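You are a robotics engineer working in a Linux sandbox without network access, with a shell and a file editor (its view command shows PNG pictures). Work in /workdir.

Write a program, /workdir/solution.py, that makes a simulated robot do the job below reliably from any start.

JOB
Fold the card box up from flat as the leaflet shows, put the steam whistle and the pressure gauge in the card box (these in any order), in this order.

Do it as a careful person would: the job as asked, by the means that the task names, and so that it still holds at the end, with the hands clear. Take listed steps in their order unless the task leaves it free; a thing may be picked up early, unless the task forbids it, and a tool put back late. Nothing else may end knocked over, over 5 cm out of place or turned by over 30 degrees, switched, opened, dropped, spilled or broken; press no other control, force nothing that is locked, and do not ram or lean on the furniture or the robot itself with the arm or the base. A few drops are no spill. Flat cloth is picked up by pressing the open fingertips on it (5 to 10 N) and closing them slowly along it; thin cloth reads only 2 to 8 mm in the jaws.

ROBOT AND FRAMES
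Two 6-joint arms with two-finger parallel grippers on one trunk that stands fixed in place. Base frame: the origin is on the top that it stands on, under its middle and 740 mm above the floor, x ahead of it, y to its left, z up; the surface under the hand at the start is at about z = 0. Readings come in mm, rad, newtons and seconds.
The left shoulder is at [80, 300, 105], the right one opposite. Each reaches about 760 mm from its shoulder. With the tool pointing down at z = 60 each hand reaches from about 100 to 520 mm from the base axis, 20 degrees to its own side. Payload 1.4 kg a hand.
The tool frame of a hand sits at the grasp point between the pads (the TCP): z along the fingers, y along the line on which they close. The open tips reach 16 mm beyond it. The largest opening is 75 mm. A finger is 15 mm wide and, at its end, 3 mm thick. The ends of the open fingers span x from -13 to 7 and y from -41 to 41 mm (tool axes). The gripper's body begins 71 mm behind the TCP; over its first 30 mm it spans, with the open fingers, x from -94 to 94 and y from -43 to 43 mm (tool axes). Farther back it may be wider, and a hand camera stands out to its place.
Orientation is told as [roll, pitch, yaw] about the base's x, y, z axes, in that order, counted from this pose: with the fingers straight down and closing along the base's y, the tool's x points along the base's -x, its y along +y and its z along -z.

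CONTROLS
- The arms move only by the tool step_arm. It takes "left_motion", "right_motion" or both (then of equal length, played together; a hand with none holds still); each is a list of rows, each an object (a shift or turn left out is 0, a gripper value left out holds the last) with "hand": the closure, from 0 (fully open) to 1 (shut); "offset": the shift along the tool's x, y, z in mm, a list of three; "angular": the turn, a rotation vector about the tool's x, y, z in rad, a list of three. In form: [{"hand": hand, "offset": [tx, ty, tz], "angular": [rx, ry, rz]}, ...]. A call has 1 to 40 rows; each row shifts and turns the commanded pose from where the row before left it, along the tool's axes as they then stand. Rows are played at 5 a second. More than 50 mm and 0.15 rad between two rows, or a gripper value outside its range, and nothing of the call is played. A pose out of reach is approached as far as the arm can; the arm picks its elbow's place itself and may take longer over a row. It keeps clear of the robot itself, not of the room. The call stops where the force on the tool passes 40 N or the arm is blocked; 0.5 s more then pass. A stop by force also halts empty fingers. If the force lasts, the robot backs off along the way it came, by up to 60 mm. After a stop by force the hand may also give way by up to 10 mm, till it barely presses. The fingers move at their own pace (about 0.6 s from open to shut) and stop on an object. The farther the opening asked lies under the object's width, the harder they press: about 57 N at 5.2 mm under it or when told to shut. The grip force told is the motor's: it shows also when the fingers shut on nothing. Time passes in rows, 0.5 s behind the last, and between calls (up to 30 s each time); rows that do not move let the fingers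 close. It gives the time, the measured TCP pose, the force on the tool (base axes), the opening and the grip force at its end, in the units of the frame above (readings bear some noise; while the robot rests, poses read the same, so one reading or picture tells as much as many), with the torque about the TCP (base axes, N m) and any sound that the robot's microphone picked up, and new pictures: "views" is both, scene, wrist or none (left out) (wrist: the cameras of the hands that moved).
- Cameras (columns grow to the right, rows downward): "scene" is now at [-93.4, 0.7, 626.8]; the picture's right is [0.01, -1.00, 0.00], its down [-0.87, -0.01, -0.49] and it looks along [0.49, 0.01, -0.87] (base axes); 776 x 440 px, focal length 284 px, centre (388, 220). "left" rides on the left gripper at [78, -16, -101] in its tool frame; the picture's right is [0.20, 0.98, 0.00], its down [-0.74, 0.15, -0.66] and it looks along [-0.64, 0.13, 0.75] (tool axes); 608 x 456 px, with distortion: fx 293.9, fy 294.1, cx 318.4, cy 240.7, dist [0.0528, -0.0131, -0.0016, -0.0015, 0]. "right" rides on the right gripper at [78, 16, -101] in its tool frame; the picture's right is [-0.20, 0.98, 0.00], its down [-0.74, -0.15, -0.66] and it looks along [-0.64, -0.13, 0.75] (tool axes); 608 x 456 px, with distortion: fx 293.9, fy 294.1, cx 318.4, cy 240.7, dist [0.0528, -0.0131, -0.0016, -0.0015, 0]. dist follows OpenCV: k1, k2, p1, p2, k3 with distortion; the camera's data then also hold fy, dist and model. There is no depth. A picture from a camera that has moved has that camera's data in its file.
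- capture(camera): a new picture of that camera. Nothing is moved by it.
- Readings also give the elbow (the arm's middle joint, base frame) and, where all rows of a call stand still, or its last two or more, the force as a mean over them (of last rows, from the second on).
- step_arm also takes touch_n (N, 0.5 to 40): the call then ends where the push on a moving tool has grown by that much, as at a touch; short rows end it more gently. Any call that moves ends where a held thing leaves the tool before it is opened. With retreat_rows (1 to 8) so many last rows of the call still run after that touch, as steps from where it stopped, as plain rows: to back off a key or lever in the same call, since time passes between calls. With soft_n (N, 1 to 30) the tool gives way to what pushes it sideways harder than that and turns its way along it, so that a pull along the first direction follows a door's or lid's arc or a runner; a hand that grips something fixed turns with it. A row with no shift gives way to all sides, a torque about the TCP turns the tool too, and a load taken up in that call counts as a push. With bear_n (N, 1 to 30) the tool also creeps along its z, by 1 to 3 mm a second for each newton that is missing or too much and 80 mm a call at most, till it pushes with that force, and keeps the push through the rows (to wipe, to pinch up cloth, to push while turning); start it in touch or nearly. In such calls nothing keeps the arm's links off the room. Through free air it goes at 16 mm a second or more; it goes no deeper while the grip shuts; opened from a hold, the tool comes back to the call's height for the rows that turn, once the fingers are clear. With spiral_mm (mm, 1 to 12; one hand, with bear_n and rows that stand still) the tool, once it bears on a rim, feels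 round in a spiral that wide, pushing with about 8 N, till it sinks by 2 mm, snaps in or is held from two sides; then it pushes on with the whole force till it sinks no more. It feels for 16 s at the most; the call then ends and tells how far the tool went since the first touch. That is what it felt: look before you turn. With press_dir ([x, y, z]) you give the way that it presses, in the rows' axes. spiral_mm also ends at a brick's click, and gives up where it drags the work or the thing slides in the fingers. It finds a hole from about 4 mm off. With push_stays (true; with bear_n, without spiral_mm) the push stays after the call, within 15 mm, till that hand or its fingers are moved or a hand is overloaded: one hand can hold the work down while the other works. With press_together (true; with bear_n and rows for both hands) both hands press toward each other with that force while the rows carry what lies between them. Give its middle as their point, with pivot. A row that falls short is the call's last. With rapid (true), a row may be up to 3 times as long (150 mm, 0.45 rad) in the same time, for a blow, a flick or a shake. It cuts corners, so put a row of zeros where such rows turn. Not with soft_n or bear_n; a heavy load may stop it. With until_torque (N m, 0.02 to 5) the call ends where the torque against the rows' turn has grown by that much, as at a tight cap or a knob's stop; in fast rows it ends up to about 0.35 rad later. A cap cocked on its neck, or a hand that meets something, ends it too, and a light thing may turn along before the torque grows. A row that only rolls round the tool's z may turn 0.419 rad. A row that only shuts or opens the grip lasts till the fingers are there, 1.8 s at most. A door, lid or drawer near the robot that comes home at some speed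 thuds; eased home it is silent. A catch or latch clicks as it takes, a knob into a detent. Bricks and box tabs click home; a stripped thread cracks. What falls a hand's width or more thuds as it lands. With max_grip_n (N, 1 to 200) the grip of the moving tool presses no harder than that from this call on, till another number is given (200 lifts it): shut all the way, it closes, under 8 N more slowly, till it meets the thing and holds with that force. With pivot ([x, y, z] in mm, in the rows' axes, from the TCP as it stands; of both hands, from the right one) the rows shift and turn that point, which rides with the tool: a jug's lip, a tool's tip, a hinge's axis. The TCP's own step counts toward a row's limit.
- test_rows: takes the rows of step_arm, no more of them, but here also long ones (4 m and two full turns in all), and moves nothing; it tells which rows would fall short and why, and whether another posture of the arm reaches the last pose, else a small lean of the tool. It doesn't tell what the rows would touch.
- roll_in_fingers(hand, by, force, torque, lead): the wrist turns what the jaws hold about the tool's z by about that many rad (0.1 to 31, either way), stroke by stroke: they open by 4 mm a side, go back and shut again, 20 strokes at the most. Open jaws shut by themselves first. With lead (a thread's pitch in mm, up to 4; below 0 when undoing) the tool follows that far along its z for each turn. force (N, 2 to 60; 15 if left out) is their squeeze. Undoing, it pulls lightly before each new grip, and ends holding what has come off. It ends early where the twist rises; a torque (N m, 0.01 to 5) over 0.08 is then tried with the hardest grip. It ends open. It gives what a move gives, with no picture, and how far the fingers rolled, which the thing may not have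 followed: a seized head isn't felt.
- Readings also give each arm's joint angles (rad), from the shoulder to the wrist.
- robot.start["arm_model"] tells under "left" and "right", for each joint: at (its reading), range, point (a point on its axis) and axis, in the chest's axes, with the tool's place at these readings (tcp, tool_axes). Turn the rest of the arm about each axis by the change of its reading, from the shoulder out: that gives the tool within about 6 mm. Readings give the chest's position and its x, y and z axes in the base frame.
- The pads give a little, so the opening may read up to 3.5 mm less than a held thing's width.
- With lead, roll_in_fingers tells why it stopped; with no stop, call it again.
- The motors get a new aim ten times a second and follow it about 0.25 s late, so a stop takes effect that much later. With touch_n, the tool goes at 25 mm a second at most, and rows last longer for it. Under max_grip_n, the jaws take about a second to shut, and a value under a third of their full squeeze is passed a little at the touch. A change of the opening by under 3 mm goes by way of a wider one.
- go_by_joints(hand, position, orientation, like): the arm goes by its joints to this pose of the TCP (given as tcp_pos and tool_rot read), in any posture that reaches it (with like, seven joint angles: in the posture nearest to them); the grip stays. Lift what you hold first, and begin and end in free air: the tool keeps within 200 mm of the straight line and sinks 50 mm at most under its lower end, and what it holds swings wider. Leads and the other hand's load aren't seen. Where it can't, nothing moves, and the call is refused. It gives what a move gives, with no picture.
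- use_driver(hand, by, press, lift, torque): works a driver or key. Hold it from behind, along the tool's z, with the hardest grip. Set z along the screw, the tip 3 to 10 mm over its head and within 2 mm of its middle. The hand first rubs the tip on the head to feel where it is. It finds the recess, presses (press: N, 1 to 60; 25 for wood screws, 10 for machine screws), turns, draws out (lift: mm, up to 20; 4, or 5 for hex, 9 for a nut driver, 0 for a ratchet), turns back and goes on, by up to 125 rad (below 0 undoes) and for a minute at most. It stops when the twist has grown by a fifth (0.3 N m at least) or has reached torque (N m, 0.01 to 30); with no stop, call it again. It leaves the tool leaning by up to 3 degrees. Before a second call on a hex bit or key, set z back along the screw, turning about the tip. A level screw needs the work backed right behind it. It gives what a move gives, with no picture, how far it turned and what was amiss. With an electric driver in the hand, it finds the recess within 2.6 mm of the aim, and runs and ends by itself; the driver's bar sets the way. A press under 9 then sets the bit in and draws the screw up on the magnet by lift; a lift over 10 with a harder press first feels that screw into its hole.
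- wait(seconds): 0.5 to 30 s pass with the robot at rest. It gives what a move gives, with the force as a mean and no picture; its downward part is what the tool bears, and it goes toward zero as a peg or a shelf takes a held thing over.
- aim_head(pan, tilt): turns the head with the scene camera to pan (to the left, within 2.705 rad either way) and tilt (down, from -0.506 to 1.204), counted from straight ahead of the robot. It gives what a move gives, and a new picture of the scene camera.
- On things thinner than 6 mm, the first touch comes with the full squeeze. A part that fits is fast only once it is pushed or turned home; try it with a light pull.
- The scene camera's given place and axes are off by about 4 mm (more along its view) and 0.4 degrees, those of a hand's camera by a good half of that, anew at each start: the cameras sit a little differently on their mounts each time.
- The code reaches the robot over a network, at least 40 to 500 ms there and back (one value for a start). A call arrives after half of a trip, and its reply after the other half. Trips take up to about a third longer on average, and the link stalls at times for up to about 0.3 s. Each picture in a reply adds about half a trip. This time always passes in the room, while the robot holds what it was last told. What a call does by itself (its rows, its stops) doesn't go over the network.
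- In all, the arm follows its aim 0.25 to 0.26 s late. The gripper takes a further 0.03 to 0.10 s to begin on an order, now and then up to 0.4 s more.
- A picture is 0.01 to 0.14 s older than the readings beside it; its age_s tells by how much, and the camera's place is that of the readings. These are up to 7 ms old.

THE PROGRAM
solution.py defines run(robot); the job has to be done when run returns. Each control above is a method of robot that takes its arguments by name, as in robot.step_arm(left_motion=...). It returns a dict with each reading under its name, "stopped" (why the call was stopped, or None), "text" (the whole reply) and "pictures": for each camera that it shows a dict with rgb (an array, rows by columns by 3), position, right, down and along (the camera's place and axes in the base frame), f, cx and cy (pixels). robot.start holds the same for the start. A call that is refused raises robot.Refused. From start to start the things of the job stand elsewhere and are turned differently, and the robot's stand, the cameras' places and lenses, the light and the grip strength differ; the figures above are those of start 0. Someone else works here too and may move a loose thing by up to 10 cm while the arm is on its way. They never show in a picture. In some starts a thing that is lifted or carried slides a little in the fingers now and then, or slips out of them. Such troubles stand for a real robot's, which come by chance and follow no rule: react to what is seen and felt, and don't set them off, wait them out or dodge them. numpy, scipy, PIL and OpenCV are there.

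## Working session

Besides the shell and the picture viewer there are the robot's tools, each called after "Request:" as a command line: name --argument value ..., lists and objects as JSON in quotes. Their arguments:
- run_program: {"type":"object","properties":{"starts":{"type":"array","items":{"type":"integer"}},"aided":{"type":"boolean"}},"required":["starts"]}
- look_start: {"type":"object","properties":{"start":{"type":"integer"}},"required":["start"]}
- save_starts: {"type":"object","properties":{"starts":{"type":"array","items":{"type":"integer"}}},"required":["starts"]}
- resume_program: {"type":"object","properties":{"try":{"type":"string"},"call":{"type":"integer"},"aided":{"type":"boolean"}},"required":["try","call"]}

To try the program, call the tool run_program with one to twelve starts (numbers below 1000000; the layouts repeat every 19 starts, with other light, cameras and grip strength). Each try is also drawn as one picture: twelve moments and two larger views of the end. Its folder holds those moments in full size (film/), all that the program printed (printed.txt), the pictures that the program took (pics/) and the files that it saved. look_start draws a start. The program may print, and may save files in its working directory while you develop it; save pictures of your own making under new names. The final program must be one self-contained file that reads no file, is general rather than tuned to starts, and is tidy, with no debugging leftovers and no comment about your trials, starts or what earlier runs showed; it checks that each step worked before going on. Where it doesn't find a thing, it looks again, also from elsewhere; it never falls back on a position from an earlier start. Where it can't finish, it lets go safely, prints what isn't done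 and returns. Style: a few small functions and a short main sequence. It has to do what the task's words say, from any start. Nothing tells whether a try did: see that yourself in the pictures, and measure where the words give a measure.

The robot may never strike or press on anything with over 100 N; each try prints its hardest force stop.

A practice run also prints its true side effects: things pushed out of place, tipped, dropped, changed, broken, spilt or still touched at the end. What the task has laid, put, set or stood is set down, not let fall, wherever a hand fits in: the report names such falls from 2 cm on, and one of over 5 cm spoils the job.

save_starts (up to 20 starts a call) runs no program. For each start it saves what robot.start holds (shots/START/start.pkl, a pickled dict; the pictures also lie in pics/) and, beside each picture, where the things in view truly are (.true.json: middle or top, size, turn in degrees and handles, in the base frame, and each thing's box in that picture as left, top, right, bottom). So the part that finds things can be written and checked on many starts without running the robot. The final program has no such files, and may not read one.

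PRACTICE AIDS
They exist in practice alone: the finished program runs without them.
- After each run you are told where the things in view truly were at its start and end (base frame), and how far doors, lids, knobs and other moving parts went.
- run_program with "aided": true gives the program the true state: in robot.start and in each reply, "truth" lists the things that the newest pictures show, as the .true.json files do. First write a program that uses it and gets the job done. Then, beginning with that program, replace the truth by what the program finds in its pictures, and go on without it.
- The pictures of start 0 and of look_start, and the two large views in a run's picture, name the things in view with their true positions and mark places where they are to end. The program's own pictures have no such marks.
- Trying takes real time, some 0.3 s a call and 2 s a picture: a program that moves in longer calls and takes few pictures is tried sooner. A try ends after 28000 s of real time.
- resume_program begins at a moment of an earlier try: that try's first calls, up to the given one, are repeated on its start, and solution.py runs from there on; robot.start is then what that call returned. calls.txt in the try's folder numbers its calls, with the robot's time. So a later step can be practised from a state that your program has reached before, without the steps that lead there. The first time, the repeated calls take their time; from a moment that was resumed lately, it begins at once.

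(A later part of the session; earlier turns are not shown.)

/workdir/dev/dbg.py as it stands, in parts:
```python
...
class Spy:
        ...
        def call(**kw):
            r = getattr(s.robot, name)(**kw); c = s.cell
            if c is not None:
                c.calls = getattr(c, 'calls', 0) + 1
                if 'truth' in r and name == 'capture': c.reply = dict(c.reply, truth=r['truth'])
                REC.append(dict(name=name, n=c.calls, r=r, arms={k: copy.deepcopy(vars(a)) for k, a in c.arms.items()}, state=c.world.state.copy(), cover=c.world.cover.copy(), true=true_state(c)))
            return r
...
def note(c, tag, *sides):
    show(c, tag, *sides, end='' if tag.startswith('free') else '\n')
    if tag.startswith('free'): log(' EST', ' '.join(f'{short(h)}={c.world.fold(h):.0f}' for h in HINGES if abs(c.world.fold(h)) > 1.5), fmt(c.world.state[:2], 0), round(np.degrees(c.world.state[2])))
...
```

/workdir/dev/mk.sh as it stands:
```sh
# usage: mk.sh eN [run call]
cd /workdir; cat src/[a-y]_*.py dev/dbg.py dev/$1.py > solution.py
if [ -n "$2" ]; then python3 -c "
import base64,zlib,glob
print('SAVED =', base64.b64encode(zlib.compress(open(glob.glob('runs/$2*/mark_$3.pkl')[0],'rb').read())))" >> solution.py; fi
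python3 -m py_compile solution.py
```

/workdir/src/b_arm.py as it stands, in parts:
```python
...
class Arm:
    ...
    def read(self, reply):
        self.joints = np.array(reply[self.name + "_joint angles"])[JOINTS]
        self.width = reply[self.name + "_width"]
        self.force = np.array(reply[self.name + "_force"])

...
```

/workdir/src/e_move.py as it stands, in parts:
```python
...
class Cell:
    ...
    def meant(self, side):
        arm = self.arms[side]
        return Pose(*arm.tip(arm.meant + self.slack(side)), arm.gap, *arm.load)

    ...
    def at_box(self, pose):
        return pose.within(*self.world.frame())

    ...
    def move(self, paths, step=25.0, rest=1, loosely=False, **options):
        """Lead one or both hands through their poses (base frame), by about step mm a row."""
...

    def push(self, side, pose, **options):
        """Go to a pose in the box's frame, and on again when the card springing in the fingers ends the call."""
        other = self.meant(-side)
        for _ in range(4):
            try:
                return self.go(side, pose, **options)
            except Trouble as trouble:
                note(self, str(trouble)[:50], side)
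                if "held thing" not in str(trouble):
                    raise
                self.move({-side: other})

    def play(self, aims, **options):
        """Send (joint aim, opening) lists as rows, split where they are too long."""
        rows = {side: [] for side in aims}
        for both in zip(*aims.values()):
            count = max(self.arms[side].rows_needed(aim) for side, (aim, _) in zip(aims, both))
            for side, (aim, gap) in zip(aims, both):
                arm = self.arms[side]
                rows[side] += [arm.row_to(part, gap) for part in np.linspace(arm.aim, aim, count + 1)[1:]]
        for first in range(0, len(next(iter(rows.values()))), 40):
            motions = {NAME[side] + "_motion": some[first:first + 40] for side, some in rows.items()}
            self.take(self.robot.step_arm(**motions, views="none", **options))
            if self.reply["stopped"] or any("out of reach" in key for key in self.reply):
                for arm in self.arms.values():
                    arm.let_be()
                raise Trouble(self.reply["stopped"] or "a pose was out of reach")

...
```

```bash
cd /workdir; cat src/f_fold.py
```

```text
# ---------------------------------------------------------------- folding

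WORK_PLACE = vec(265, 0, 0)      # x, y and yaw of the box where both arms reach all its creases
FLAP = 48.0                      # height of a wall
INNER, MIDDLE, OUTER = -1, 0, 1


def set_after(bend):
    """The angle that a crease springs back to."""
    return max(0.0, 0.6 * (bend - 15))


class Crease:
    """A level crease of the box, and poses of a hand whose fingers close across it."""

    def __init__(self, side, point, out, heading, flap, clear):
        self.side, self.point, self.out, self.heading = side, vec(*point), vec(*out), heading
        self.flap, self.clear = flap, clear

    def ray(self, angle):
        return self.out * np.cos(np.radians(angle)) + UP * np.sin(np.radians(angle))

    def pose(self, point, finger, lean, span, pitch=0.0, force=(0, 0, 0), gap=None):
        """One finger's tip at a point, the tips leaning outward by lean and span apart."""
        tool = turn(np.cross(self.out, UP) * np.radians(lean)) @ attitude(self.heading, pitch)
        offset = finger * self.ray(lean) * span / 2
        return Pose(point - offset, tool, span if gap is None else gap, force, np.cross(offset, force))


def slide(cell, target):
    """Press both hands on the blank and slide it toward a place, turning it by 35 degrees at most."""
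    here = cell.world.state[BOX].copy()
    swing = np.clip(target[2] - here[2], -0.6, 0.6)
    middle = vec(np.clip(target[0] + 10 - here[0], -25, 25), 0, THICK)
    spots = {side: turn(-UP * (here[2] + swing / 2)) @ (middle + (0, 98 * side, 0)) for side in NAME}

    def hands(place, height=0.0, press=0.0):
        return {side: Pose(turn(UP * place[2]) @ spots[side] + (*place[:2], height), attitude(-80 * side, 22), 0, -press * UP)
                for side in NAME}

    def lead(stages, **options):
        cell.move({side: [stage[side] for stage in stages] for side in NAME}, **options)

    lead([hands(here, 80)])
    cell.look(LEFT, RIGHT, None)
    lead([hands(cell.world.state[BOX], 15)])
    cell.look(LEFT, RIGHT)
    here = cell.world.state[BOX].copy()
    there = vec(*target[:2], here[2] + swing)
    lead([hands(here), hands(here, 0, 7)], step=6, rest=0)
    cell.world.state[BOX] = there
    cell.world.doubt(BOX, vec(8, 8, 0.05))
    lead([hands(place, 0, 7) for place in np.linspace(here, there, 5)], step=12)
    ahead = hands(there, 0, 7)
    for _ in range(4):
        short = {side: (hands(there)[side].tip - cell.actual(side).tip) * (1, 1, 0) for side in NAME}
        if max(np.linalg.norm(rest) for rest in short.values()) < 2.5:
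            break
        ahead = {side: ahead[side].moved(short[side]) for side in NAME}
        lead([ahead], step=8)
    lead([hands(there, 0, 5), hands(there), hands(there, 80)], step=20)
    cell.look(LEFT, RIGHT, None)
    note(cell, "free slid", LEFT, RIGHT)


def put_in_place(cell):
    for _ in range(5):
        if (np.abs(cell.world.state[BOX] - WORK_PLACE) < (16, 25, 0.1)).all():
            break
        slide(cell, WORK_PLACE)
    park(cell, LEFT)


def park(cell, side):
    cell.withdraw(side)
    cell.move({side: Pose((300, 290 * side, 110), attitude(-30 * side, 10), cell.arms[side].gap)}, step=40)


def fork(cell, crease, angle, lean, pitch=0.0, inset=10.0):
    """One finger holds the card down inside a crease; the other takes the flap's edge and rolls it up.

    A flap that already stands steeply slides in between the fingers and is laid over further.
    Gives the angle that the flap was bent to.
    """
    side, arm, press = crease.side, cell.arms[crease.side], 24 if angle < 15 else 16
    span = inset + crease.flap * np.cos(np.radians(angle + 3)) + THICK / 2 * np.sin(np.radians(angle))

    def pose(lean, span, press=0.0, gap=None, inset=inset):
        return crease.pose(crease.point - inset * crease.out + UP * THICK / 2, INNER, lean, span,
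                           np.interp(lean, (0, 40), (min(pitch, 6), pitch)), -press * UP, gap)

    wide = span + 9
    cell.go(side, [pose(-3, wide).moved(crease.clear * UP), pose(-3, wide).moved(14 * UP)])
    cell.look(side)
    cell.go(side, pose(-3, wide).moved(4 * UP), step=5)
    cell.settle(side)
    if angle < 15:
        cell.look(side)
    cell.go(side, [pose(-3, wide), pose(-3, wide, 8).moved(torque=(0, 0, 0)), pose(-3, span, 8, 0)], step=4, rest=6, max_grip_n=3)
    note(cell, "gripped", side)
    firm = pose(-3, arm.width, press, 0)
    cell.go(side, firm.moved(torque=firm.torque / 3), max_grip_n=6, rest=0)
    cell.go(side, firm.moved(torque=firm.torque / 3), max_grip_n=11, rest=2)
    for parts in np.array_split(np.linspace(-3, lean, 5)[1:], 1 if angle < 15 else 4):
        slid, held = np.clip((span - arm.width - 15) / 3, 0, 6), arm.width
        cell.go(side, [pose(part, held - 1 - (part - parts[0]) / 7, np.interp(part, (15, 40), (press, 12)), 0, inset - slid)
                       for part in parts], step=14, rest=0, max_grip_n=11)
    if angle < 20 and arm.width < span - 20:
        cell.withdraw(side, crease.clear + 10)
        return angle
    note(cell, f"rolled {lean}", side)
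    for part in (lean, lean + 6):
        pinched = pose(part, max(arm.width - 4, 3), 10, 0, 4 if arm.width < 25 else inset)
        if angle < 20 or arm.width > (38 if part == lean else 25) or cell.reach(side, [cell.at_box(pinched)])[1] > 2:
            break
        cell.go(side, pinched, step=6, rest=1, max_grip_n=22)
        lean = part
        note(cell, f"pinch {part}", side)
    held = arm.width
    if held < 25:
        cell.go(side, [pose(part, held, 8, 0, 4) for part in (lean - 15, lean - 30, 0)]
                + [pose(0, 30, 0, None, 8), pose(0, 40, 0, None, 12).moved(65 * UP)], step=15, max_grip_n=10)
        return 90 + lean - 1.2 * held
    cell.go(side, [pose(lean, span, 10) for span in np.arange(held + 4, held + 18, 4)]
            + [pose(lean, held + 16), pose(lean / 2, 70).moved(20 * UP), pose(0, 70).moved(crease.clear * UP)], step=15)
    return angle + 1.2 * (lean + 3)


def lay_over(cell, crease, angle, bend, pitch):
    """One finger holds the floor down; the other lays a standing wall far over it."""
    side, inset = crease.side, min(47.0, 66 - crease.flap * np.cos(np.radians(angle)))
    foot = crease.point - inset * crease.out + UP * THICK / 2

    def pose(out, height, press=0.0):
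        lean, span = np.degrees(np.arctan2(height - THICK, out + inset)), np.hypot(height - THICK, out + inset)
        return crease.pose(foot + UP * lean / 25, INNER, lean, min(span, OPENING), np.interp(lean, (0, 35), (6, pitch)), -press * UP)

    def behind(angle, press):
        radius = np.interp(angle, (90, 160), (30, 33))
        out, height = radius * np.cos(np.radians(angle - 3)), radius * np.sin(np.radians(angle - 3)) + THICK / 2
        return pose(out + np.interp(angle, (90, 130), (12, 0)), height, press).moved(torque=(0, 0, 0))

    wide = OPENING - inset
    cell.go(side, [pose(wide, THICK).moved(60 * UP), pose(wide, THICK).moved(15 * UP)])
    cell.look(side)
    cell.go(side, pose(wide, THICK).moved(4 * UP), step=5)
    cell.settle(side)
    way = [pose(wide, THICK, 12), pose(wide - 8, 20, 14), behind(90, 16), behind(110, 18), behind(130, 20), behind(145, 22)]
    cell.go(side, [pose(wide, THICK)] + way[:4], step=6, max_grip_n=30)
    note(cell, "laying", side)
    cell.go(side, way[4:] + [behind(bend, 24)], step=4, rest=5)
    note(cell, "laid", side)
    cell.go(side, way[::-1] + [pose(wide, THICK), pose(wide, THICK).moved(60 * UP)], step=15)
    return bend


def recover(cell, hinges):
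    for side in NAME:
        cell.withdraw(side)
    for hinge in hinges:
        cell.world.expect(hinge, cell.world.fold(hinge) + 5, 20)
    cell.world.doubt(BOX, vec(10, 10, 0.05))
    cell.look(LEFT, RIGHT, None)
    note(cell, "free recovered")


def raise_wall(cell, wall):
    side, hinge = RIGHT, ("wall", wall)
    crease = Crease(side, (wall * HALF_WIDTH, 0, THICK / 2), (wall, 0, 0), -90 * side, WALL_EDGE - HALF_WIDTH, 45)
    cell.go(side, crease.pose(crease.point + 75 * UP, INNER, 0, 70, 10))
    cell.look(side)
    for _ in range(12):
        angle = cell.world.fold(hinge)
        if angle > 81:
            return
        try:
            if angle > 56:
                bend = lay_over(cell, crease, angle, 168, 6 if wall == FAR else 22)
            else:
                bend = fork(cell, crease, angle, 22 if angle < 3 else 40, 6 if wall == FAR else 25)
            cell.world.expect(hinge, max(angle, set_after(bend)), 8)
            cell.world.doubt(BOX, vec(6, 6, 0.03))
            cell.look(side, None)
            note(cell, "free", side)
        except Trouble as trouble:
            note(cell, str(trouble)[:60], side)
            recover(cell, [hinge])


def hold_down(cell, side, along=35.0, press=16.0):
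    """Press the floor on the table with one hand, leaning away from the other."""
    spot = Pose((-10, side * along, THICK), attitude(0, 10, -20 * side))
    cell.go(side, spot.moved(vec(0, 20 * side, 80)))
    cell.look(side)
    cell.go(side, [spot.moved(10 * UP), spot, spot.moved(force=-press * UP)], step=12)


def against(frame, panel, point, tool, way, gap=0.0):
    """The pose in which fingers that come along a way just touch a panel's outer face near a point of it."""
    rotation, origin = frame
    tip = rotation @ point + origin
    rim = (finger_rims(gap) - TIP) @ tool.T
    for _ in range(3):
        local = (tip + rim - origin) @ rotation
        local = local[within(SHAPE[panel][3], local, 1)]
        if len(local):
            tip = tip - way * local[:, 2].max() / (way @ rotation[:, 2])
    return Pose(tip, tool, gap)


def fold_ear(cell, hinge, bend=158.0):
    """Sweep an ear inward with the shut fingers, past the angle that it is to keep."""
    _, wall, side = hinge
    start = cell.world.fold(hinge)

    def behind(angle, back=0.0):
        frame = panel_frames({("wall", wall): cell.world.fold(("wall", wall)), hinge: angle})[hinge]
        way = frame[0][:, 2] * (1, 1, 0) / np.linalg.norm(frame[0][:2, 2])
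        point = vec(wall * (HALF_WIDTH + 15), side * (EAR_CREASE + np.interp(angle, (45, 100), (45, 35))), 0)
        heading = side * np.clip(105 - angle, 0, 45) if wall == NEAR else 0
        tool = turn(np.radians([-12 * side, wall * np.interp(angle, (40, 150), (15, -5 if wall == NEAR else -20)), 0])) @ attitude(heading)
        return against(frame, hinge, point, tool, way).moved(-back * way)

    cell.go(side, behind(start, 12).moved(55 * UP))
    cell.look(side)
    cell.go(side, behind(start, 12), step=15)
    cell.go(side, [behind(angle) for angle in np.linspace(start, bend, 12)], step=8, rest=3)
    note(cell, "ear", side)
    cell.go(side, [behind(angle) for angle in np.arange(bend, set_after(bend), -15)] + [behind(set_after(bend), 6)], step=12)
    cell.go(side, behind(set_after(bend), 6).moved(55 * UP))
    cell.world.expect(hinge, set_after(bend), 12)
    cell.world.doubt(BOX, vec(2, 2, 0.03))
    cell.look(side)
    note(cell, "free ear", side)


def fold_ears(cell, side):
    hold_down(cell, -side)
    for wall in (NEAR, FAR):
        fold_ear(cell, ("ear", wall, side))
    park(cell, side)
    park(cell, -side)


def lift_end(cell, side):
    """Bend the tip of an end flap off the table, so that a finger can get under it."""
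    middle = (TOP_CREASE + INNER_CREASE) / 2
    crease = Crease(side, (0, side * middle, THICK / 2), (0, side, 0), 0, INNER_EDGE - middle, 62)
    hinges = ("top", side), ("inner", side)
    cell.go(side, crease.pose(crease.point + 75 * UP, INNER, 0, 70, 10))
    for _ in range(8):
        angle = sum(map(cell.world.fold, hinges))
        if angle > 7:
            return
        try:
            bend = fork(cell, crease, angle, 34, 5, 7)
            for hinge in hinges:
                cell.world.expect(hinge, max(cell.world.fold(hinge), bend / 8), 5)
            cell.world.doubt(BOX, vec(4, 4, 0.03))
            cell.look(side, None)
            note(cell, "free", side)
        except Trouble as trouble:
            note(cell, str(trouble)[:60], side)
            recover(cell, hinges)


def at_end(side, finger, out, height, lean, span, press=0.0, gap=None):
    """One fingertip at a distance out from an end's crease, the tips leaning toward the box."""
    across = vec(0, side * np.cos(np.radians(lean)), -np.sin(np.radians(lean)))
    return Pose(vec(-8, side * (HALF_LENGTH + out), height) - finger * across * span / 2, attitude(0, 0, -side * lean),
                span if gap is None else gap, -press * UP)


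def raise_end(cell, side):
    """Slide the lower finger under an end flap and swing the flap up."""
    def pose(out, height, lean=50, press=0.0):
        return at_end(side, OUTER, out, height, lean, 36, press)

    cell.go(side, [pose(115, 55, 20), pose(115, 20)])
    cell.look(side)
    cell.go(side, [pose(112, 2), pose(112, 2, press=3)], step=6)
    note(cell, "under", side)
    cell.go(side, pose(92, 2, press=2), step=5)
    note(cell, "in", side)
    cell.go(side, [pose(88, 14), pose(80, 36), pose(64, 60), pose(40, 78, 45), pose(8, 88, 40)], step=12)
    note(cell, "up", side)
    cell.go(side, [pose(35, 72), pose(62, 52), pose(100, 40), pose(110, 50)], step=20)
    for part, angle in (("outer", 35), ("top", 4), ("inner", 10)):
        cell.world.expect((part, side), angle, 8)
    cell.look(side, None)
    note(cell, "free", side)


def roll_end(cell, side):
    """Stand an end's outer wall up with one finger and roll its inner wall over with the other."""
    steps = [(-14, 80, 54, 56), (-38, 62, 42, 54, 1), (-40, 43, 25, 46, 4), (-36, 28, 10, 39, 5), (-27, 20, 3, 29, 4),
             (-17, 16, 0, 19, 3), (-9, 14, 0, 11, 2, 0)]
    cell.go(side, [at_end(side, INNER, *step) for step in ((105, 52, 52, 40), (66, 56, 52, 40), (24, 82, 54, 48))], step=15, max_grip_n=200)
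    for step in steps:
        cell.push(side, at_end(side, INNER, *step), step=8, rest=2)
        note(cell, str(step[:2]), side)
    cell.picture(side)
    cell.push(side, at_end(side, INNER, -9, 14, 0, 11, 12, 0), rest=3)
    note(cell, "down", side)
    cell.push(side, at_end(side, INNER, -9, 14, 0, 11, 0, 0))
    cell.push(side, at_end(side, INNER, -16, 14, 0, 26), rest=3)
    note(cell, "open", side)
    cell.go(side, at_end(side, INNER, -16, 75, 0, 26), step=15)
    note(cell, "free", side)
    cell.picture(side)
```

```bash
cd /workdir; cat dev/e17.py; cat dev/view.sh dev/last.sh dev/lib.py dev/mont.py; sh dev/last.sh 220 | tail -40; ls runs/030_start0 runs/030_start0/film
```

```text
def main(robot):
    c = begin(robot); aided_looks(); c.look(None); note(c, 'free start')
    roll_end(c, RIGHT)
sh /workdir/dev/last.sh 230 | grep -v -e 'pinch 40' -e gripped -e rolled -e '^.under' -e '^.in]' | sed -e 's/| [lr] ([^)]*) e([^)]*) F([^)]*,[12][0-9]) w=0//' -e 's/ !!taken://' -e 's/ EST.*//' -e '/^.free/s/| [lr] ([^|]*//' | awk '{k=$0; gsub(/[0-9]+s #[0-9]+/,"",k); if (!(k in seen)) print; seen[k]=1}'
cd /workdir; date; N=$(ls runs | sort -V | tail -1 | cut -d_ -f1); for R in runs/${N}_*; do echo $R; cut -c1-${1:-260} $R/log.txt; tail -5 $R/printed.txt; done
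import glob, pickle, json, time, os
for _f in sorted(glob.glob('/workdir/src/*.py')): exec(compile(open(_f).read(), _f, 'exec'))
np.set_printoptions(precision=2, suppress=True, linewidth=220)
def start(s): return pickle.load(open(f'/workdir/shots/{s}/start.pkl', 'rb'))
def save(f, im): cv2.imwrite(f, im[:, :, ::-1])
def grid(ims, n, sc=1):
    ims = [cv2.resize(i, None, fx=sc, fy=sc, interpolation=cv2.INTER_AREA) for i in ims]
    h = max(i.shape[0] for i in ims); w = max(i.shape[1] for i in ims)
    M = np.zeros((h*((len(ims)+n-1)//n), w*n, 3), np.uint8)
    for k, i in enumerate(ims): M[k//n*h:k//n*h+i.shape[0], k%n*w:k%n*w+i.shape[1]] = i
    return M
def records(run):
    R = pickle.load(open(glob.glob(f'/workdir/runs/{run}*/rec.pkl')[0], 'rb'))
    for x in R:
        for p in x['r'].get('pictures', {}).values():
            if p['rgb'].ndim < 3: p['rgb'] = cv2.imdecode(p['rgb'], 1)
    return R
import sys
from PIL import Image, ImageDraw
out=sys.argv[1]; cols=int(sys.argv[2]); sc=float(sys.argv[3]); fs=sys.argv[4:]
ims=[Image.open(f).convert('RGB') for f in fs]
ims=[im.resize((int(im.width*sc),int(im.height*sc)),Image.LANCZOS) for im in ims]
w=max(i.width for i in ims);h=max(i.height for i in ims)
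M=Image.new('RGB',(w*cols,h*((len(ims)+cols-1)//cols)))
for i,(im,f) in enumerate(zip(ims,fs)):
    ImageDraw.Draw(im).text((3,3),'/'.join(f.split('/')[-3:]).replace('pics/',''),fill=(255,255,0)); M.paste(im,((i%cols)*w,(i//cols)*h))
M.save(out)
[free] 172s #128 | r (-85,1,47) e(1,-0,-1) F(-0,-0,-0) w=70 | N=9 F=82 box=239,-3,2,-82,0 EST N=8 F=82 (242,-3) 8
[gripped] 181s #136 | r (-84,-1,2) e(-4,-1,0) F(-2,-2,8) w=52 | N=9 F=82 box=238,-3,2,-82,0
[rolled 40] 186s #139 | r (-78,1,22) e(-9,1,4) F(-4,0,13) w=43 | N=55 F=82 box=240,-3,2,-82,0
[free] 190s #142 | r (-88,1,48) e(0,-0,0) F(-1,-0,-2) w=71 | N=25 F=82 box=241,-3,2,-82,0 EST N=24 F=82 (244,-3) 8
[gripped] 198s #148 | r (-82,1,2) e(-3,1,-0) F(-1,-0,6) w=48 | N=26 F=82 box=240,-3,2,-82,0
[rolled 40] 207s #154 | r (-72,6,18) e(-6,6,4) F(-2,1,14) w=33 | N=84 F=82 box=242,-3,2,-82,0
[pinch 40] 208s #155 | r (-60,4,12) e(3,4,-0) F(-2,1,6) w=14 | N=116 F=82 box=241,-3,2,-82,0
[pinch 46] 210s #156 | r (-57,4,8) e(4,4,1) F(-3,1,12) w=2 | N=134 F=82 box=241,-3,2,-82,0
[free] 214s #159 | r (-70,-0,67) e(0,-1,-1) F(0,0,-0) w=40 | N=72 F=82 box=242,-3,2,-82,0 EST N=70 F=82 (245,-2) 9
[laying] 224s #166 | r (-36,2,20) e(0,2,2) F(-5,-0,19) w=51 | N=108 F=82 box=242,-3,2,-82,0
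[laid] 229s #167 | r (-34,2,14) e(-12,2,6) F(0,0,24) w=18 | N=146 F=82 enl=-21 enr=-21 box=241,-3,2,-82,0
[free] 234s #170 | r (-54,-0,62) e(-2,-1,-1) F(1,0,-1) w=75 | N=82 F=82 enl=-6 enr=-6 box=242,-3,2,-82,0 EST N=81 F=82 enl=-5 enr=-6 (245,-2) 9
[free slid] 255s #189 | l (39,92,82) e(-2,0,-1) F(-0,0,-1) w=0 | r (16,-100,83) e(-1,0,-0) F(1,-0,-0) w=0 | N=82 F=82 enl=-6 enr=-6 box=258,1,2,-88,0 EST N=81 F=81 enl=-5 enr=-6 (261,1) 3
MARK walls 191
[ear] 279s #198 | r (-41,-65,17) e(2,-5,-1) F(-1,-1,-0) w=0 | N=80 F=82 enl=-6 enr=144 box=258,1,2,-88,0
[free ear] 283s #201 | r (-22,-108,70) e(1,-2,-1) F(-0,1,-0) w=0 | N=78 F=82 enl=-6 enr=76 box=258,1,2,-88,0 EST N=78 F=81 enl=-5 enr=76 (261,2) 3
[ear] 292s #205 | r (41,-69,15) e(-2,-9,-3) F(-1,-2,0) w=0 | N=78 F=79 enl=-6 enr=76 efr=148 box=258,1,2,-88,0
[free ear] 296s #208 | r (27,-105,79) e(1,-2,-1) F(1,1,0) w=0 | N=78 F=76 enl=-6 enr=76 efr=78 box=258,1,2,-88,0 EST N=78 F=75 enl=-5 enr=76 efr=78 (261,2) 4
[ear] 321s #218 | l (-43,64,18) e(1,4,-1) F(0,1,1) w=0 | N=78 F=76 enl=146 enr=76 efr=78 box=257,1,2,-88,0
[free ear] 325s #221 | l (-26,105,79) e(1,1,0) F(-0,1,-1) w=0 | N=77 F=76 enl=77 enr=76 efr=78 box=257,1,2,-88,0 EST N=79 F=75 enl=77 enr=76 efr=77 (263,2) 4
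[ear] 335s #225 | l (45,68,20) e(-3,8,-0) F(-1,2,2) w=0 | N=77 F=77 enl=77 efl=150 enr=76 efr=78 box=257,1,2,-88,0
[free ear] 338s #228 | l (28,107,80) e(0,2,0) F(0,0,-0) w=0 | N=77 F=76 enl=77 efl=79 enr=76 efr=78 box=257,1,2,-88,0 EST N=79 F=75 enl=77 efl=79 enr=76 efr=77 (263,3) 3
MARK ears 232
[gripped] 357s #241 | r (0,-169,2) e(0,-3,1) F(-1,-1,9) w=53 | N=77 F=76 enl=77 efl=79 enr=76 efr=78 box=258,-1,2,-88,0
[rolled 34] 362s #244 | r (1,-164,21) e(1,-6,5) F(-3,-2,17) w=45 | N=77 F=76 enl=77 efl=79 enr=76 efr=102 tr=3 ir=21 box=258,1,2,-87,0
[free] 365s #247 | r (2,-176,64) e(1,-1,-1) F(2,1,1) w=70 | N=77 F=78 enl=77 efl=79 enr=75 efr=78 ir=8 box=256,4,2,-87,0 EST N=79 F=75 enl=77 efl=78 enr=77 efr=77 ir=7 (259,5) 3
[gripped] 374s #255 | r (2,-169,2) e(2,-3,1) F(-1,-1,8) w=52 | N=77 F=78 enl=77 efl=79 enr=75 efr=78 ir=8 box=256,2,2,-87,0
[rolled 34] 380s #258 | r (2,-164,21) e(2,-7,5) F(-0,-3,14) w=44 | N=77 F=78 enl=77 efl=79 enr=75 efr=99 tr=7 ir=41 box=256,4,2,-87,0
[free] 383s #261 | r (-1,-178,64) e(0,-2,-2) F(0,0,0) w=70 | N=77 F=80 enl=77 efl=79 enr=75 efr=78 ir=15 box=256,9,2,-87,0 EST N=79 F=78 enl=77 efl=77 enr=77 efr=77 ir=15 (259,10) 3
MARK lifted 262
[under] 396s #268 | r (-8,-197,16) e(-0,-3,0) F(1,-4,7) w=37 | N=77 F=80 enl=77 efl=79 enr=75 efr=78 ir=15 box=256,9,2,-87,0
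[in] 397s #269 | r (-4,-184,15) e(4,-11,-1) F(1,-9,8) w=37 | N=77 F=80 enl=77 efl=79 enr=75 efr=78 ir=15 box=256,9,2,-87,0
[up] 401s #270 | r (-7,-93,98) e(1,-5,-2) F(-0,-1,-1) w=37 | N=76 F=78 enl=77 efl=79 enr=82 efr=83 or=68 tr=9 ir=30 box=256,9,2,-87,0
[free] 403s #273 | r (-6,-193,62) e(1,-2,-0) F(-0,0,0) w=37 | N=76 F=78 enl=77 efl=79 enr=76 efr=78 or=31 tr=2 ir=18 box=256,9,2,-87,0 EST N=76 F=79 enl=77 efl=78 enr=77 efr=77 or=31 tr=4 ir=17 (260,10) 3
MARK raised 273
[(-14, 80)] 408s #275 | r (-8,-98,58) e(0,-3,1) F(1,-1,1) w=56 | N=76 F=77 enl=77 efl=79 enr=88 efr=88 or=86 tr=8 ir=28 box=256,9,2,-87,0
[(-38, 62)] 410s #276 | r (-8,-79,44) e(-0,-4,0) F(-2,-2,2) w=54 | N=75 F=77 enl=77 efl=79 enr=106 efr=110 or=94 tr=28 ir=41 box=256,9,2,-87,0
[(-40, 43)] 412s #277 | r (-7,-78,35) e(1,-4,1) F(-1,-3,4) w=46 | N=76 F=77 enl=77 efl=79 enr=102 efr=104 or=93 tr=44 ir=55 box=256,9,2,-87,0
[stopped in row 6 (right hand): the held thing left] 414s #278 | r (-7,-80,27) e(0,0,0) F(2,-1,1) w=39 | N=76 F=77 enl=77 efl=79 enr=93 efr=93 or=91 tr=31 ir=95 box=256,9,2,-87,0
EXC Trouble('stopped in row 1 (right hand): the held thing left the tool; the commanded pose is now the measured one') [('run', 1024), ('main', 1054), ('roll_end', 955), ('push', 592), ('move', 575), ('play', 608)] hold_
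runs/030_start0:
calls.txt
film
film.png
log.txt
mark_191.pkl
mark_232.pkl
mark_262.pkl
mark_273.pkl
pics
printed.txt
rec.pkl
solution.py

runs/030_start0/film:
00_0s.png
01_37s.png
02_53s.png
03_84s.png
04_107s.png
05_140s.png
06_172s.png
07_214s.png
08_255s.png
09_338s.png
10_365s.png
11_415s.png
```

View /workdir/start0/pics/000_scene.png

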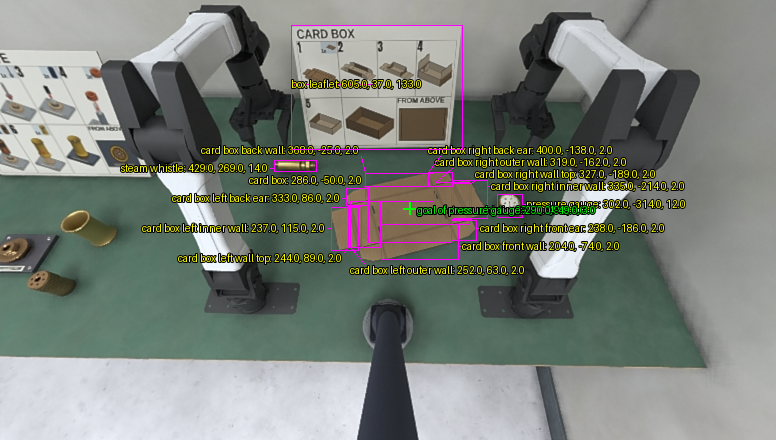

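```bash
cd /workdir; python3 - <<'E'
import re
s=open('src/e_move.py').read()
a=s.index('    def push(self'); b=s.index('    def play(self')
s=s[:a]+'''    def push(self, side, pose, **options):
        """Go to a pose in the box's frame, and on again when the card springing in the fingers ends the call."""
        paths = {side: self.at_box(pose), -side: self.meant(-side)}
        for tries_left in range(7, -1, -1):
            try:
                return self.move(paths, **options)
            except Trouble as trouble:
                note(self, str(trouble)[:50], side)
                if "held thing" not in str(trouble) or not tries_left:
                    raise

'''+s[b:]
open('src/e_move.py','w').write(s)
E
sh dev/mk.sh e16
```

```text
(no output)
```

Request:
run_program --starts '[0,10,9]' --aided true

```text
start 0: the program ran to its end; ended at 537 s after 361 calls; force stops 1, the hardest at 40 N; side effects: none; picture: runs/031_start0/film.png
truly, at the start (base frame, mm): card box middle [286.0, -50.0, 2.0], turned -73.0 degrees; steam whistle middle [429.0, 269.0, 14.0], turned 179.0 degrees; card box inside top [290.0, -49.0, 3.0], turned -73.0 degrees; pressure gauge middle [302.0, -314.0, 12.0], turned -52.0 degrees; card box right inner wall middle [335.0, -214.0, 2.0], turned to 0.0 degrees (shut 90.0, open 0.0); card box right wall top middle [327.0, -189.0, 2.0], turned to 0.0 degrees (shut 90.0, open 0.0); card box right outer wall middle [319.0, -162.0, 2.0], turned to 0.0 degrees (shut 90.0, open 0.0); card box right back ear middle [400.0, -138.0, 2.0], turned to 0.0 degrees (shut 90.0, open 0.0); card box right front ear middle [238.0, -186.0, 2.0], turned to 0.0 degrees (shut 90.0, open 0.0); card box left back ear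 middle [333.0, 86.0, 2.0], turned to 0.0 degrees (shut 90.0, open 0.0); card box left inner wall middle [237.0, 115.0, 2.0], turned to 0.0 degrees (shut 90.0, open 0.0); card box left wall top middle [244.0, 89.0, 2.0], turned to 0.0 degrees (shut 90.0, open 0.0); card box back wall middle [368.0, -25.0, 2.0], turned to 0.0 degrees (shut 90.0, open 0.0); card box left outer wall middle [252.0, 63.0, 2.0], turned to 0.0 degrees (shut 90.0, open 0.0); card box front wall middle [204.0, -74.0, 2.0], turned to 0.0 degrees (shut 90.0, open 0.0); box leaflet middle [605.0, 37.0, 133.0], turned -88.0 degrees
truly, at the end (base frame, mm): card box middle [270.0, 2.0, 2.0], turned -89.0 degrees; steam whistle middle [429.0, 269.0, 14.0], turned 179.0 degrees; card box inside top [274.0, 2.0, 3.0], turned -89.0 degrees; pressure gauge middle [302.0, -314.0, 12.0], turned -52.0 degrees; card box left wall top middle [269.0, 126.0, 42.0], turned to 31.7 degrees (shut 90.0, open 0.0); card box right wall top middle [271.0, -126.0, 39.0], turned to 30.0 degrees (shut 90.0, open 0.0); card box left inner wall middle [269.0, 106.0, 56.0], turned to 70.6 degrees (shut 90.0, open 0.0); card box right inner wall middle [271.0, -108.0, 55.0], turned to 70.2 degrees (shut 90.0, open 0.0); card box left outer wall middle [269.0, 111.0, 20.0], turned to 50.8 degrees (shut 90.0, open 0.0); card box right outer wall middle [271.0, -108.0, 19.0], turned to 44.9 degrees (shut 90.0, open 0.0); card box left back ear middle [307.0, 97.0, 28.0], turned to 80.9 degrees (shut 90.0, open 0.0); card box right back ear middle [309.0, -93.0, 28.0], turned to 79.0 degrees (shut 90.0, open 0.0); card box left front ear middle [231.0, 96.0, 28.0], turned to 80.9 degrees (shut 90.0, open 0.0); card box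 back wall middle [335.0, 3.0, 25.0], turned to 82.4 degrees (shut 90.0, open 0.0); card box front wall middle [205.0, 1.0, 25.0], turned to 82.4 degrees (shut 90.0, open 0.0); box leaflet middle [605.0, 37.0, 133.0], turned -88.0 degrees
truly, parts that move: card box right inner wall turns from 90 (shut) to 0 (open) degrees: 0 at the start, -0.3 to 123.1 on the way, 70.2 at the end; card box right wall top turns from 90 (shut) to 0 (open) degrees: 0 at the start, -0.1 to 57 on the way, 30 at the end; card box right outer wall turns from 90 (shut) to 0 (open) degrees: 0 at the start, -0.2 to 94.1 on the way, 44.9 at the end; card box right back ear turns from 90 (shut) to 0 (open) degrees: 0 at the start, -16.1 to 148.4 on the way, 79 at the end; card box right front ear turns from 90 (shut) to 0 (open) degrees: 0 at the start, -29 to 147.1 on the way, 79 at the end; card box left back ear turns from 90 (shut) to 0 (open) degrees: 0 at the start, -16.1 to 149.2 on the way, 80.9 at the end; card box left inner wall turns from 90 (shut) to 0 (open) degrees: 0 at the start, -0.3 to 122.8 on the way, 70.6 at the end; card box left wall top turns from 90 (shut) to 0 (open) degrees: 0 at the start, 0 to 63.2 on the way, 31.7 at the end

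start 10: the program ran to its end; ended at 225 s after 176 calls; force stops 0; side effects: none; picture: runs/031_start10/film.png
truly, at the start (base frame, mm): card box middle [266.0, -48.0, 2.0], turned 77.0 degrees; steam whistle middle [401.0, 269.0, 14.0], turned 136.0 degrees; card box inside top [262.0, -47.0, 3.0], turned 77.0 degrees; pressure gauge middle [406.0, -393.0, 12.0], turned 114.0 degrees; card box left front ear middle [322.0, -181.0, 2.0], turned to 0.0 degrees (shut 90.0, open 0.0); card box left inner wall middle [227.0, -216.0, 2.0], turned to 0.0 degrees (shut 90.0, open 0.0); card box right inner wall middle [305.0, 119.0, 2.0], turned to 0.0 degrees (shut 90.0, open 0.0); card box left wall top middle [234.0, -189.0, 2.0], turned to 0.0 degrees (shut 90.0, open 0.0); card box left outer wall middle [240.0, -163.0, 2.0], turned to 0.0 degrees (shut 90.0, open 0.0); card box right wall top middle [299.0, 93.0, 2.0], turned to 0.0 degrees (shut 90.0, open 0.0); card box front wall middle [350.0, -68.0, 2.0], turned to 0.0 degrees (shut 90.0, open 0.0); card box right front ear middle [375.0, 47.0, 2.0], turned to 0.0 degrees (shut 90.0, open 0.0); card box right outer wall middle [293.0, 66.0, 2.0], turned to 0.0 degrees (shut 90.0, open 0.0); card box right back ear middle [210.0, 84.0, 2.0], turned to 0.0 degrees (shut 90.0, open 0.0); card box left back ear middle [158.0, -143.0, 2.0], turned to 0.0 degrees (shut 90.0, open 0.0); box leaflet middle [588.0, 1.0, 133.0], turned -91.0 degrees
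truly, at the end (base frame, mm): card box middle [178.0, -4.0, 2.0], turned 88.0 degrees; steam whistle middle [401.0, 269.0, 14.0], turned 136.0 degrees; card box inside top [174.0, -4.0, 3.0], turned 88.0 degrees; card box back wall middle [93.0, -1.0, 2.0], turned to 0.4 degrees (shut 90.0, open 0.0); card box left back ear middle [91.0, -118.0, 2.0], turned to 0.2 degrees (shut 90.0, open 0.0); card box front wall middle [243.0, -5.0, 25.0], turned to 82.4 degrees (shut 90.0, open 0.0); card box left outer wall middle [175.0, -121.0, 2.0], turned to 0.0 degrees (shut 90.0, open 0.0); card box right back ear middle [97.0, 115.0, 2.0], turned to 0.0 degrees (shut 90.0, open 0.0); card box right outer wall middle [182.0, 114.0, 2.0], turned to 0.1 degrees (shut 90.0, open 0.0); card box left wall top middle [175.0, -149.0, 2.0], turned to 0.2 degrees (shut 90.0, open 0.0); card box left front ear middle [240.0, -122.0, 24.0], turned to 0.2 degrees (shut 90.0, open 0.0); card box right wall top middle [182.0, 141.0, 2.0], turned to 0.2 degrees (shut 90.0, open 0.0); card box left inner wall middle [174.0, -175.0, 2.0], turned to 0.1 degrees (shut 90.0, open 0.0); card box right front ear middle [246.0, 111.0, 24.0], turned to 0.2 degrees (shut 90.0, open 0.0); card box right inner wall middle [183.0, 168.0, 2.0], turned to 0.0 degrees (shut 90.0, open 0.0); brass bonnet middle [205.0, 655.0, 39.0], turned 90.0 degrees
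truly, parts that move: card box left front ear turns from 90 (shut) to 0 (open) degrees: 0 at the start, -11.4 to 0.7 on the way, 0.2 at the end; card box left inner wall turns from 90 (shut) to 0 (open) degrees: 0 at the start, 0 to 0.1 on the way, 0.1 at the end; card box right inner wall turns from 90 (shut) to 0 (open) degrees: 0 at the start, 0 to 0 on the way, 0 at the end; card box left wall top turns from 90 (shut) to 0 (open) degrees: 0 at the start, 0 to 0.3 on the way, 0.2 at the end; card box left outer wall turns from 90 (shut) to 0 (open) degrees: 0 at the start, 0 to 0.3 on the way, 0 at the end; card box right wall top turns from 90 (shut) to 0 (open) degrees: 0 at the start, 0 to 0.3 on the way, 0.2 at the end; card box front wall turns from 90 (shut) to 0 (open) degrees: 0 at the start, 0 to 139.7 on the way, 82.4 at the end; card box right front ear turns from 90 (shut) to 0 (open) degrees: 0 at the start, -11.4 to 0.7 on the way, 0.2 at the end

start 9: the program ran to its end; ended at 401 s after 280 calls; force stops 0; side effects: kit box is still touched; kb leaflet is still touched; picture: runs/031_start9/film.png
truly, at the start (base frame, mm): card box middle [280.0, -25.0, 2.0], turned -89.0 degrees; steam whistle middle [399.0, 304.0, 14.0], turned 128.0 degrees; card box inside top [284.0, -25.0, 3.0], turned -89.0 degrees; pressure gauge middle [306.0, -299.0, 12.0], turned 131.0 degrees; card box right inner wall middle [284.0, -196.0, 2.0], turned to 0.0 degrees (shut 90.0, open 0.0); card box right back ear middle [367.0, -140.0, 2.0], turned to 0.0 degrees (shut 90.0, open 0.0); card box right wall top middle [283.0, -170.0, 2.0], turned to 0.0 degrees (shut 90.0, open 0.0); card box right outer wall middle [283.0, -142.0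, 2.0], turned to 0.0 degrees (shut 90.0, open 0.0); card box left inner wall middle [276.0, 147.0, 2.0], turned to 0.0 degrees (shut 90.0, open 0.0); card box left back ear middle [362.0, 94.0, 2.0], turned to 0.0 degrees (shut 90.0, open 0.0); card box left wall top middle [277.0, 120.0, 2.0], turned to 0.0 degrees (shut 90.0, open 0.0); box leaflet middle [498.0, -62.0, 133.0], turned -90.0 degrees; card box left outer wall middle [277.0, 93.0, 2.0], turned to 0.0 degrees (shut 90.0, open 0.0); card box right front ear middle [198.0, -143.0, 2.0], turned to 0.0 degrees (shut 90.0, open 0.0); card box back wall middle [366.0, -23.0, 2.0], turned to -0.0 degrees (shut 90.0, open 0.0); card box left front ear middle [193.0, 90.0, 2.0], turned to 0.0 degrees (shut 90.0, open 0.0)
truly, at the end (base frame, mm): card box middle [260.0, -4.0, 2.0], turned -92.0 degrees; steam whistle middle [399.0, 304.0, 14.0], turned 128.0 degrees; card box inside top [264.0, -4.0, 3.0], turned -92.0 degrees; pressure gauge middle [306.0, -299.0, 12.0], turned 131.0 degrees; card box right back ear middle [322.0, -123.0, 24.0], turned to 0.5 degrees (shut 90.0, open 0.0); card box front wall middle [191.0, -2.0, 25.0], turned to 72.6 degrees (shut 90.0, open 0.0); card box left outer wall middle [263.0, 113.0, 2.0], turned to 0.3 degrees (shut 90.0, open 0.0); card box back wall middle [326.0, -6.0, 25.0], turned to 79.3 degrees (shut 90.0, open 0.0); card box left front ear middle [195.0, 115.0, 23.0], turned to 0.6 degrees (shut 90.0, open 0.0); card box right wall top middle [255.0, -149.0, 2.0], turned to 0.6 degrees (shut 90.0, open 0.0); card box right outer wall middle [256.0, -121.0, 2.0], turned to 0.0 degrees (shut 90.0, open 0.0); card box left wall top middle [264.0, 141.0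, 2.0], turned to 0.2 degrees (shut 90.0, open 0.0); card box right inner wall middle [254.0, -176.0, 2.0], turned to 0.1 degrees (shut 90.0, open 0.0); card box left back ear middle [329.0, 111.0, 24.0], turned to 0.4 degrees (shut 90.0, open 0.0); card box left inner wall middle [265.0, 168.0, 2.0], turned to 0.0 degrees (shut 90.0, open 0.0); card box right front ear middle [213.0, -99.0, 31.0], turned to 75.6 degrees (shut 90.0, open 0.0)
truly, parts that move: card box right inner wall turns from 90 (shut) to 0 (open) degrees: 0 at the start, 0 to 0.1 on the way, 0.1 at the end; card box right back ear turns from 90 (shut) to 0 (open) degrees: 0 at the start, -11.5 to 1.2 on the way, 0.5 at the end; card box right wall top turns from 90 (shut) to 0 (open) degrees: 0 at the start, 0 to 0.7 on the way, 0.6 at the end; card box right outer wall turns from 90 (shut) to 0 (open) degrees: 0 at the start, 0 to 0.5 on the way, 0 at the end; card box left inner wall turns from 90 (shut) to 0 (open) degrees: 0 at the start, 0 to 0.1 on the way, 0 at the end; card box left back ear turns from 90 (shut) to 0 (open) degrees: 0 at the start, -11.5 to 1.2 on the way, 0.4 at the end; card box left wall top turns from 90 (shut) to 0 (open) degrees: 0 at the start, 0 to 0.2 on the way, 0.2 at the end; card box left outer wall turns from 90 (shut) to 0 (open) degrees: 0 at the start, 0 to 0.9 on the way, 0.3 at the end
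```

```bash
cd /workdir; for R in runs/031_*; do echo $R; sed -n '/MARK ears/,$p' $R/log.txt | grep -v -e gripped -e rolled -e '^.under' -e '^.in]' | sed -e 's/ EST.*//' | cut -c1-220; done
```

```text
runs/031_start0
MARK ears 252
[free] 394s #267 | r (1,-178,65) e(0,-1,-1) F(2,1,0) w=70 | N=79 F=77 enl=77 efl=80 enr=75 efr=78 ir=8 box=270,6,2,-88,0
MARK lifted 268
[up] 412s #276 | r (-7,-91,97) e(1,-4,-2) F(-1,-1,-0) w=36 | N=78 F=77 enl=77 efl=80 enr=85 efr=85 or=74 tr=8 ir=19 box=270,6,2,-88,0
[free] 414s #279 | r (-6,-191,63) e(1,-0,-0) F(-0,0,-1) w=36 | N=78 F=77 enl=77 efl=79 enr=78 efr=78 or=34 tr=2 ir=11 box=270,6,2,-88,0
MARK raised 279
[(-14, 80)] 419s #281 | r (-8,-97,57) e(0,-2,-0) F(2,-3,1) w=56 | N=78 F=77 enl=77 efl=79 enr=91 efr=91 or=91 tr=9 ir=19 box=270,6,2,-88,0
[(-38, 62)] 421s #282 | r (-8,-80,42) e(-0,-5,-2) F(-2,-2,2) w=54 | N=78 F=77 enl=77 efl=79 enr=110 efr=108 or=94 tr=42 ir=28 box=270,6,2,-88,0
[(-40, 43)] 423s #283 | r (-7,-79,35) e(1,-5,1) F(-0,-3,5) w=46 | N=78 F=77 enl=77 efl=79 enr=104 efr=102 or=93 tr=52 ir=47 box=270,6,2,-88,0
[(-36, 28)] 426s #284 | r (-6,-82,20) e(2,-5,-5) F(-0,0,1) w=39 | N=78 F=78 enl=77 efl=79 enr=89 efr=89 or=88 tr=40 ir=95 box=270,6,2,-88,0
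[stopped in row 4 (right hand): the held thing left] 427s #285 | r (-6,-87,19) e(0,0,0) F(1,0,1) w=30 | N=79 F=79 enl=77 efl=79 enr=89 efr=89 or=89 tr=40 ir=107 box=270,6,2,-88,0
[(-27, 20)] 429s #286 | r (-6,-85,19) e(2,-5,-0) F(-1,-2,3) w=29 | N=80 F=80 enl=77 efl=79 enr=89 efr=89 or=89 tr=40 ir=107 box=270,6,2,-88,0
[(-17, 16)] 431s #287 | r (-6,-92,18) e(2,-6,2) F(1,-3,3) w=19 | N=81 F=81 enl=77 efl=79 enr=90 efr=90 or=90 tr=47 ir=116 box=270,6,2,-88,0
[(-9, 14)] 433s #288 | r (-6,-96,15) e(2,-7,1) F(0,-2,3) w=8 | N=82 F=82 enl=77 efl=79 enr=90 efr=90 or=91 tr=56 ir=123 box=270,6,2,-88,0
[down] 434s #290 | r (-5,-97,14) e(3,-7,0) F(-0,-1,13) w=8 | N=82 F=82 enl=77 efl=79 enr=90 efr=90 or=91 tr=57 ir=122 box=270,6,2,-88,0
[open] 437s #292 | r (-6,-94,15) e(2,-3,1) F(1,1,0) w=26 | N=82 F=82 enl=77 efl=79 enr=89 efr=89 or=89 tr=48 ir=112 box=270,6,2,-88,0
[free] 439s #293 | r (-7,-95,73) e(1,-5,-2) F(0,1,-0) w=26 | N=82 F=82 enl=77 efl=79 enr=81 efr=81 or=51 tr=30 ir=70 box=270,6,2,-88,0
[free done] 448s #300 | N=82 F=82 enl=77 efl=79 enr=81 efr=81 or=51 tr=30 ir=70 box=270,6,2,-88,0
[free] 466s #313 | l (-1,152,72) e(-1,2,-0) F(0,1,-1) w=46 | N=86 F=81 enl=78 efl=80 enr=84 il=3 or=49 tr=30 ir=70 box=270,8,2,-88,0
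[free] 484s #327 | l (-7,179,63) e(-1,1,-1) F(0,-0,-0) w=69 | N=86 F=80 enl=78 efl=80 enr=84 il=12 or=49 tr=30 ir=70 box=270,2,2,-90,0
MARK lifted 328
[up] 502s #336 | l (-9,91,97) e(-1,3,-2) F(-1,2,-0) w=37 | N=81 F=79 enl=84 efl=83 enr=78 efr=78 ol=64 tl=10 il=26 or=45 tr=30 ir=70 box=270,1,2,-89,0
[free] 504s #339 | l (-8,192,61) e(0,1,-1) F(-1,-0,0) w=37 | N=81 F=79 enl=78 efl=80 enr=78 efr=78 ol=29 tl=2 il=14 or=45 tr=30 ir=70 box=270,2,2,-89,0
MARK raised 339
[(-14, 80)] 509s #341 | l (-9,96,59) e(-1,1,2) F(1,1,2) w=56 | N=80 F=79 enl=89 efl=89 enr=78 efr=78 ol=88 tl=8 il=22 or=45 tr=30 ir=70 box=270,2,2,-89,0
[(-38, 62)] 511s #342 | l (-10,76,45) e(-2,1,1) F(-2,3,2) w=54 | N=80 F=79 enl=107 efl=106 enr=78 efr=78 ol=93 tl=39 il=34 or=45 tr=30 ir=70 box=270,2,2,-89,0
[(-40, 43)] 513s #343 | l (-8,74,36) e(-0,0,2) F(-1,2,5) w=46 | N=80 F=80 enl=98 efl=98 enr=78 efr=78 ol=92 tl=63 il=43 or=45 tr=30 ir=70 box=270,2,2,-89,0
[(-36, 28)] 514s #344 | l (-7,72,23) e(1,-4,-2) F(-1,1,3) w=39 | N=80 F=80 enl=93 efl=93 enr=78 efr=78 ol=90 tl=59 il=77 or=45 tr=30 ir=70 box=270,2,2,-89,0
[(-27, 20)] 516s #345 | l (-7,73,18) e(1,-8,-1) F(-1,0,2) w=29 | N=81 F=81 enl=89 efl=89 enr=78 efr=78 ol=88 tl=58 il=91 or=45 tr=30 ir=70 box=270,2,2,-89,0
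[stopped in row 3 (left hand): the held thing left ] 517s #346 | l (-6,77,18) e(0,0,0) F(1,-0,-1) w=19 | N=81 F=81 enl=89 efl=89 enr=78 efr=78 ol=89 tl=54 il=108 or=45 tr=30 ir=70 box=270,2,2,-89,0
[stopped in row 5 (left hand): the held thing left ] 519s #347 | l (-6,77,17) e(0,0,0) F(2,0,1) w=19 | N=82 F=82 enl=89 efl=89 enr=78 efr=78 ol=89 tl=54 il=108 or=45 tr=30 ir=70 box=270,2,2,-89,0
[(-17, 16)] 520s #348 | l (-6,79,17) e(2,-7,1) F(-0,-3,4) w=19 | N=82 F=82 enl=89 efl=89 enr=78 efr=78 ol=89 tl=55 il=109 or=45 tr=30 ir=70 box=270,2,2,-89,0
[(-9, 14)] 522s #349 | l (-6,83,16) e(2,-6,2) F(0,-4,4) w=8 | N=82 F=82 enl=90 efl=90 enr=79 efr=79 ol=91 tl=56 il=123 or=45 tr=30 ir=70 box=270,2,2,-89,0
[down] 524s #351 | l (-5,83,16) e(3,-7,2) F(1,-4,14) w=8 | N=82 F=82 enl=90 efl=90 enr=79 efr=79 ol=91 tl=57 il=122 or=45 tr=30 ir=70 box=270,2,2,-89,0
[open] 526s #353 | l (-6,84,16) e(2,-7,2) F(1,-3,1) w=26 | N=82 F=82 enl=90 efl=90 enr=79 efr=79 ol=90 tl=52 il=113 or=45 tr=30 ir=70 box=270,2,2,-89,0
[free] 528s #354 | l (-8,92,74) e(-0,1,-1) F(-0,0,-0) w=26 | N=82 F=82 enl=81 efl=81 enr=79 efr=79 ol=51 tl=32 il=71 or=45 tr=30 ir=70 box=270,2,2,-89,0
[free done] 537s #361 | N=82 F=82 enl=81 efl=81 enr=79 efr=79 ol=51 tl=32 il=71 or=45 tr=30 ir=70 box=270,2,2,-89,0
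runs/031_start10
runs/031_start9
```

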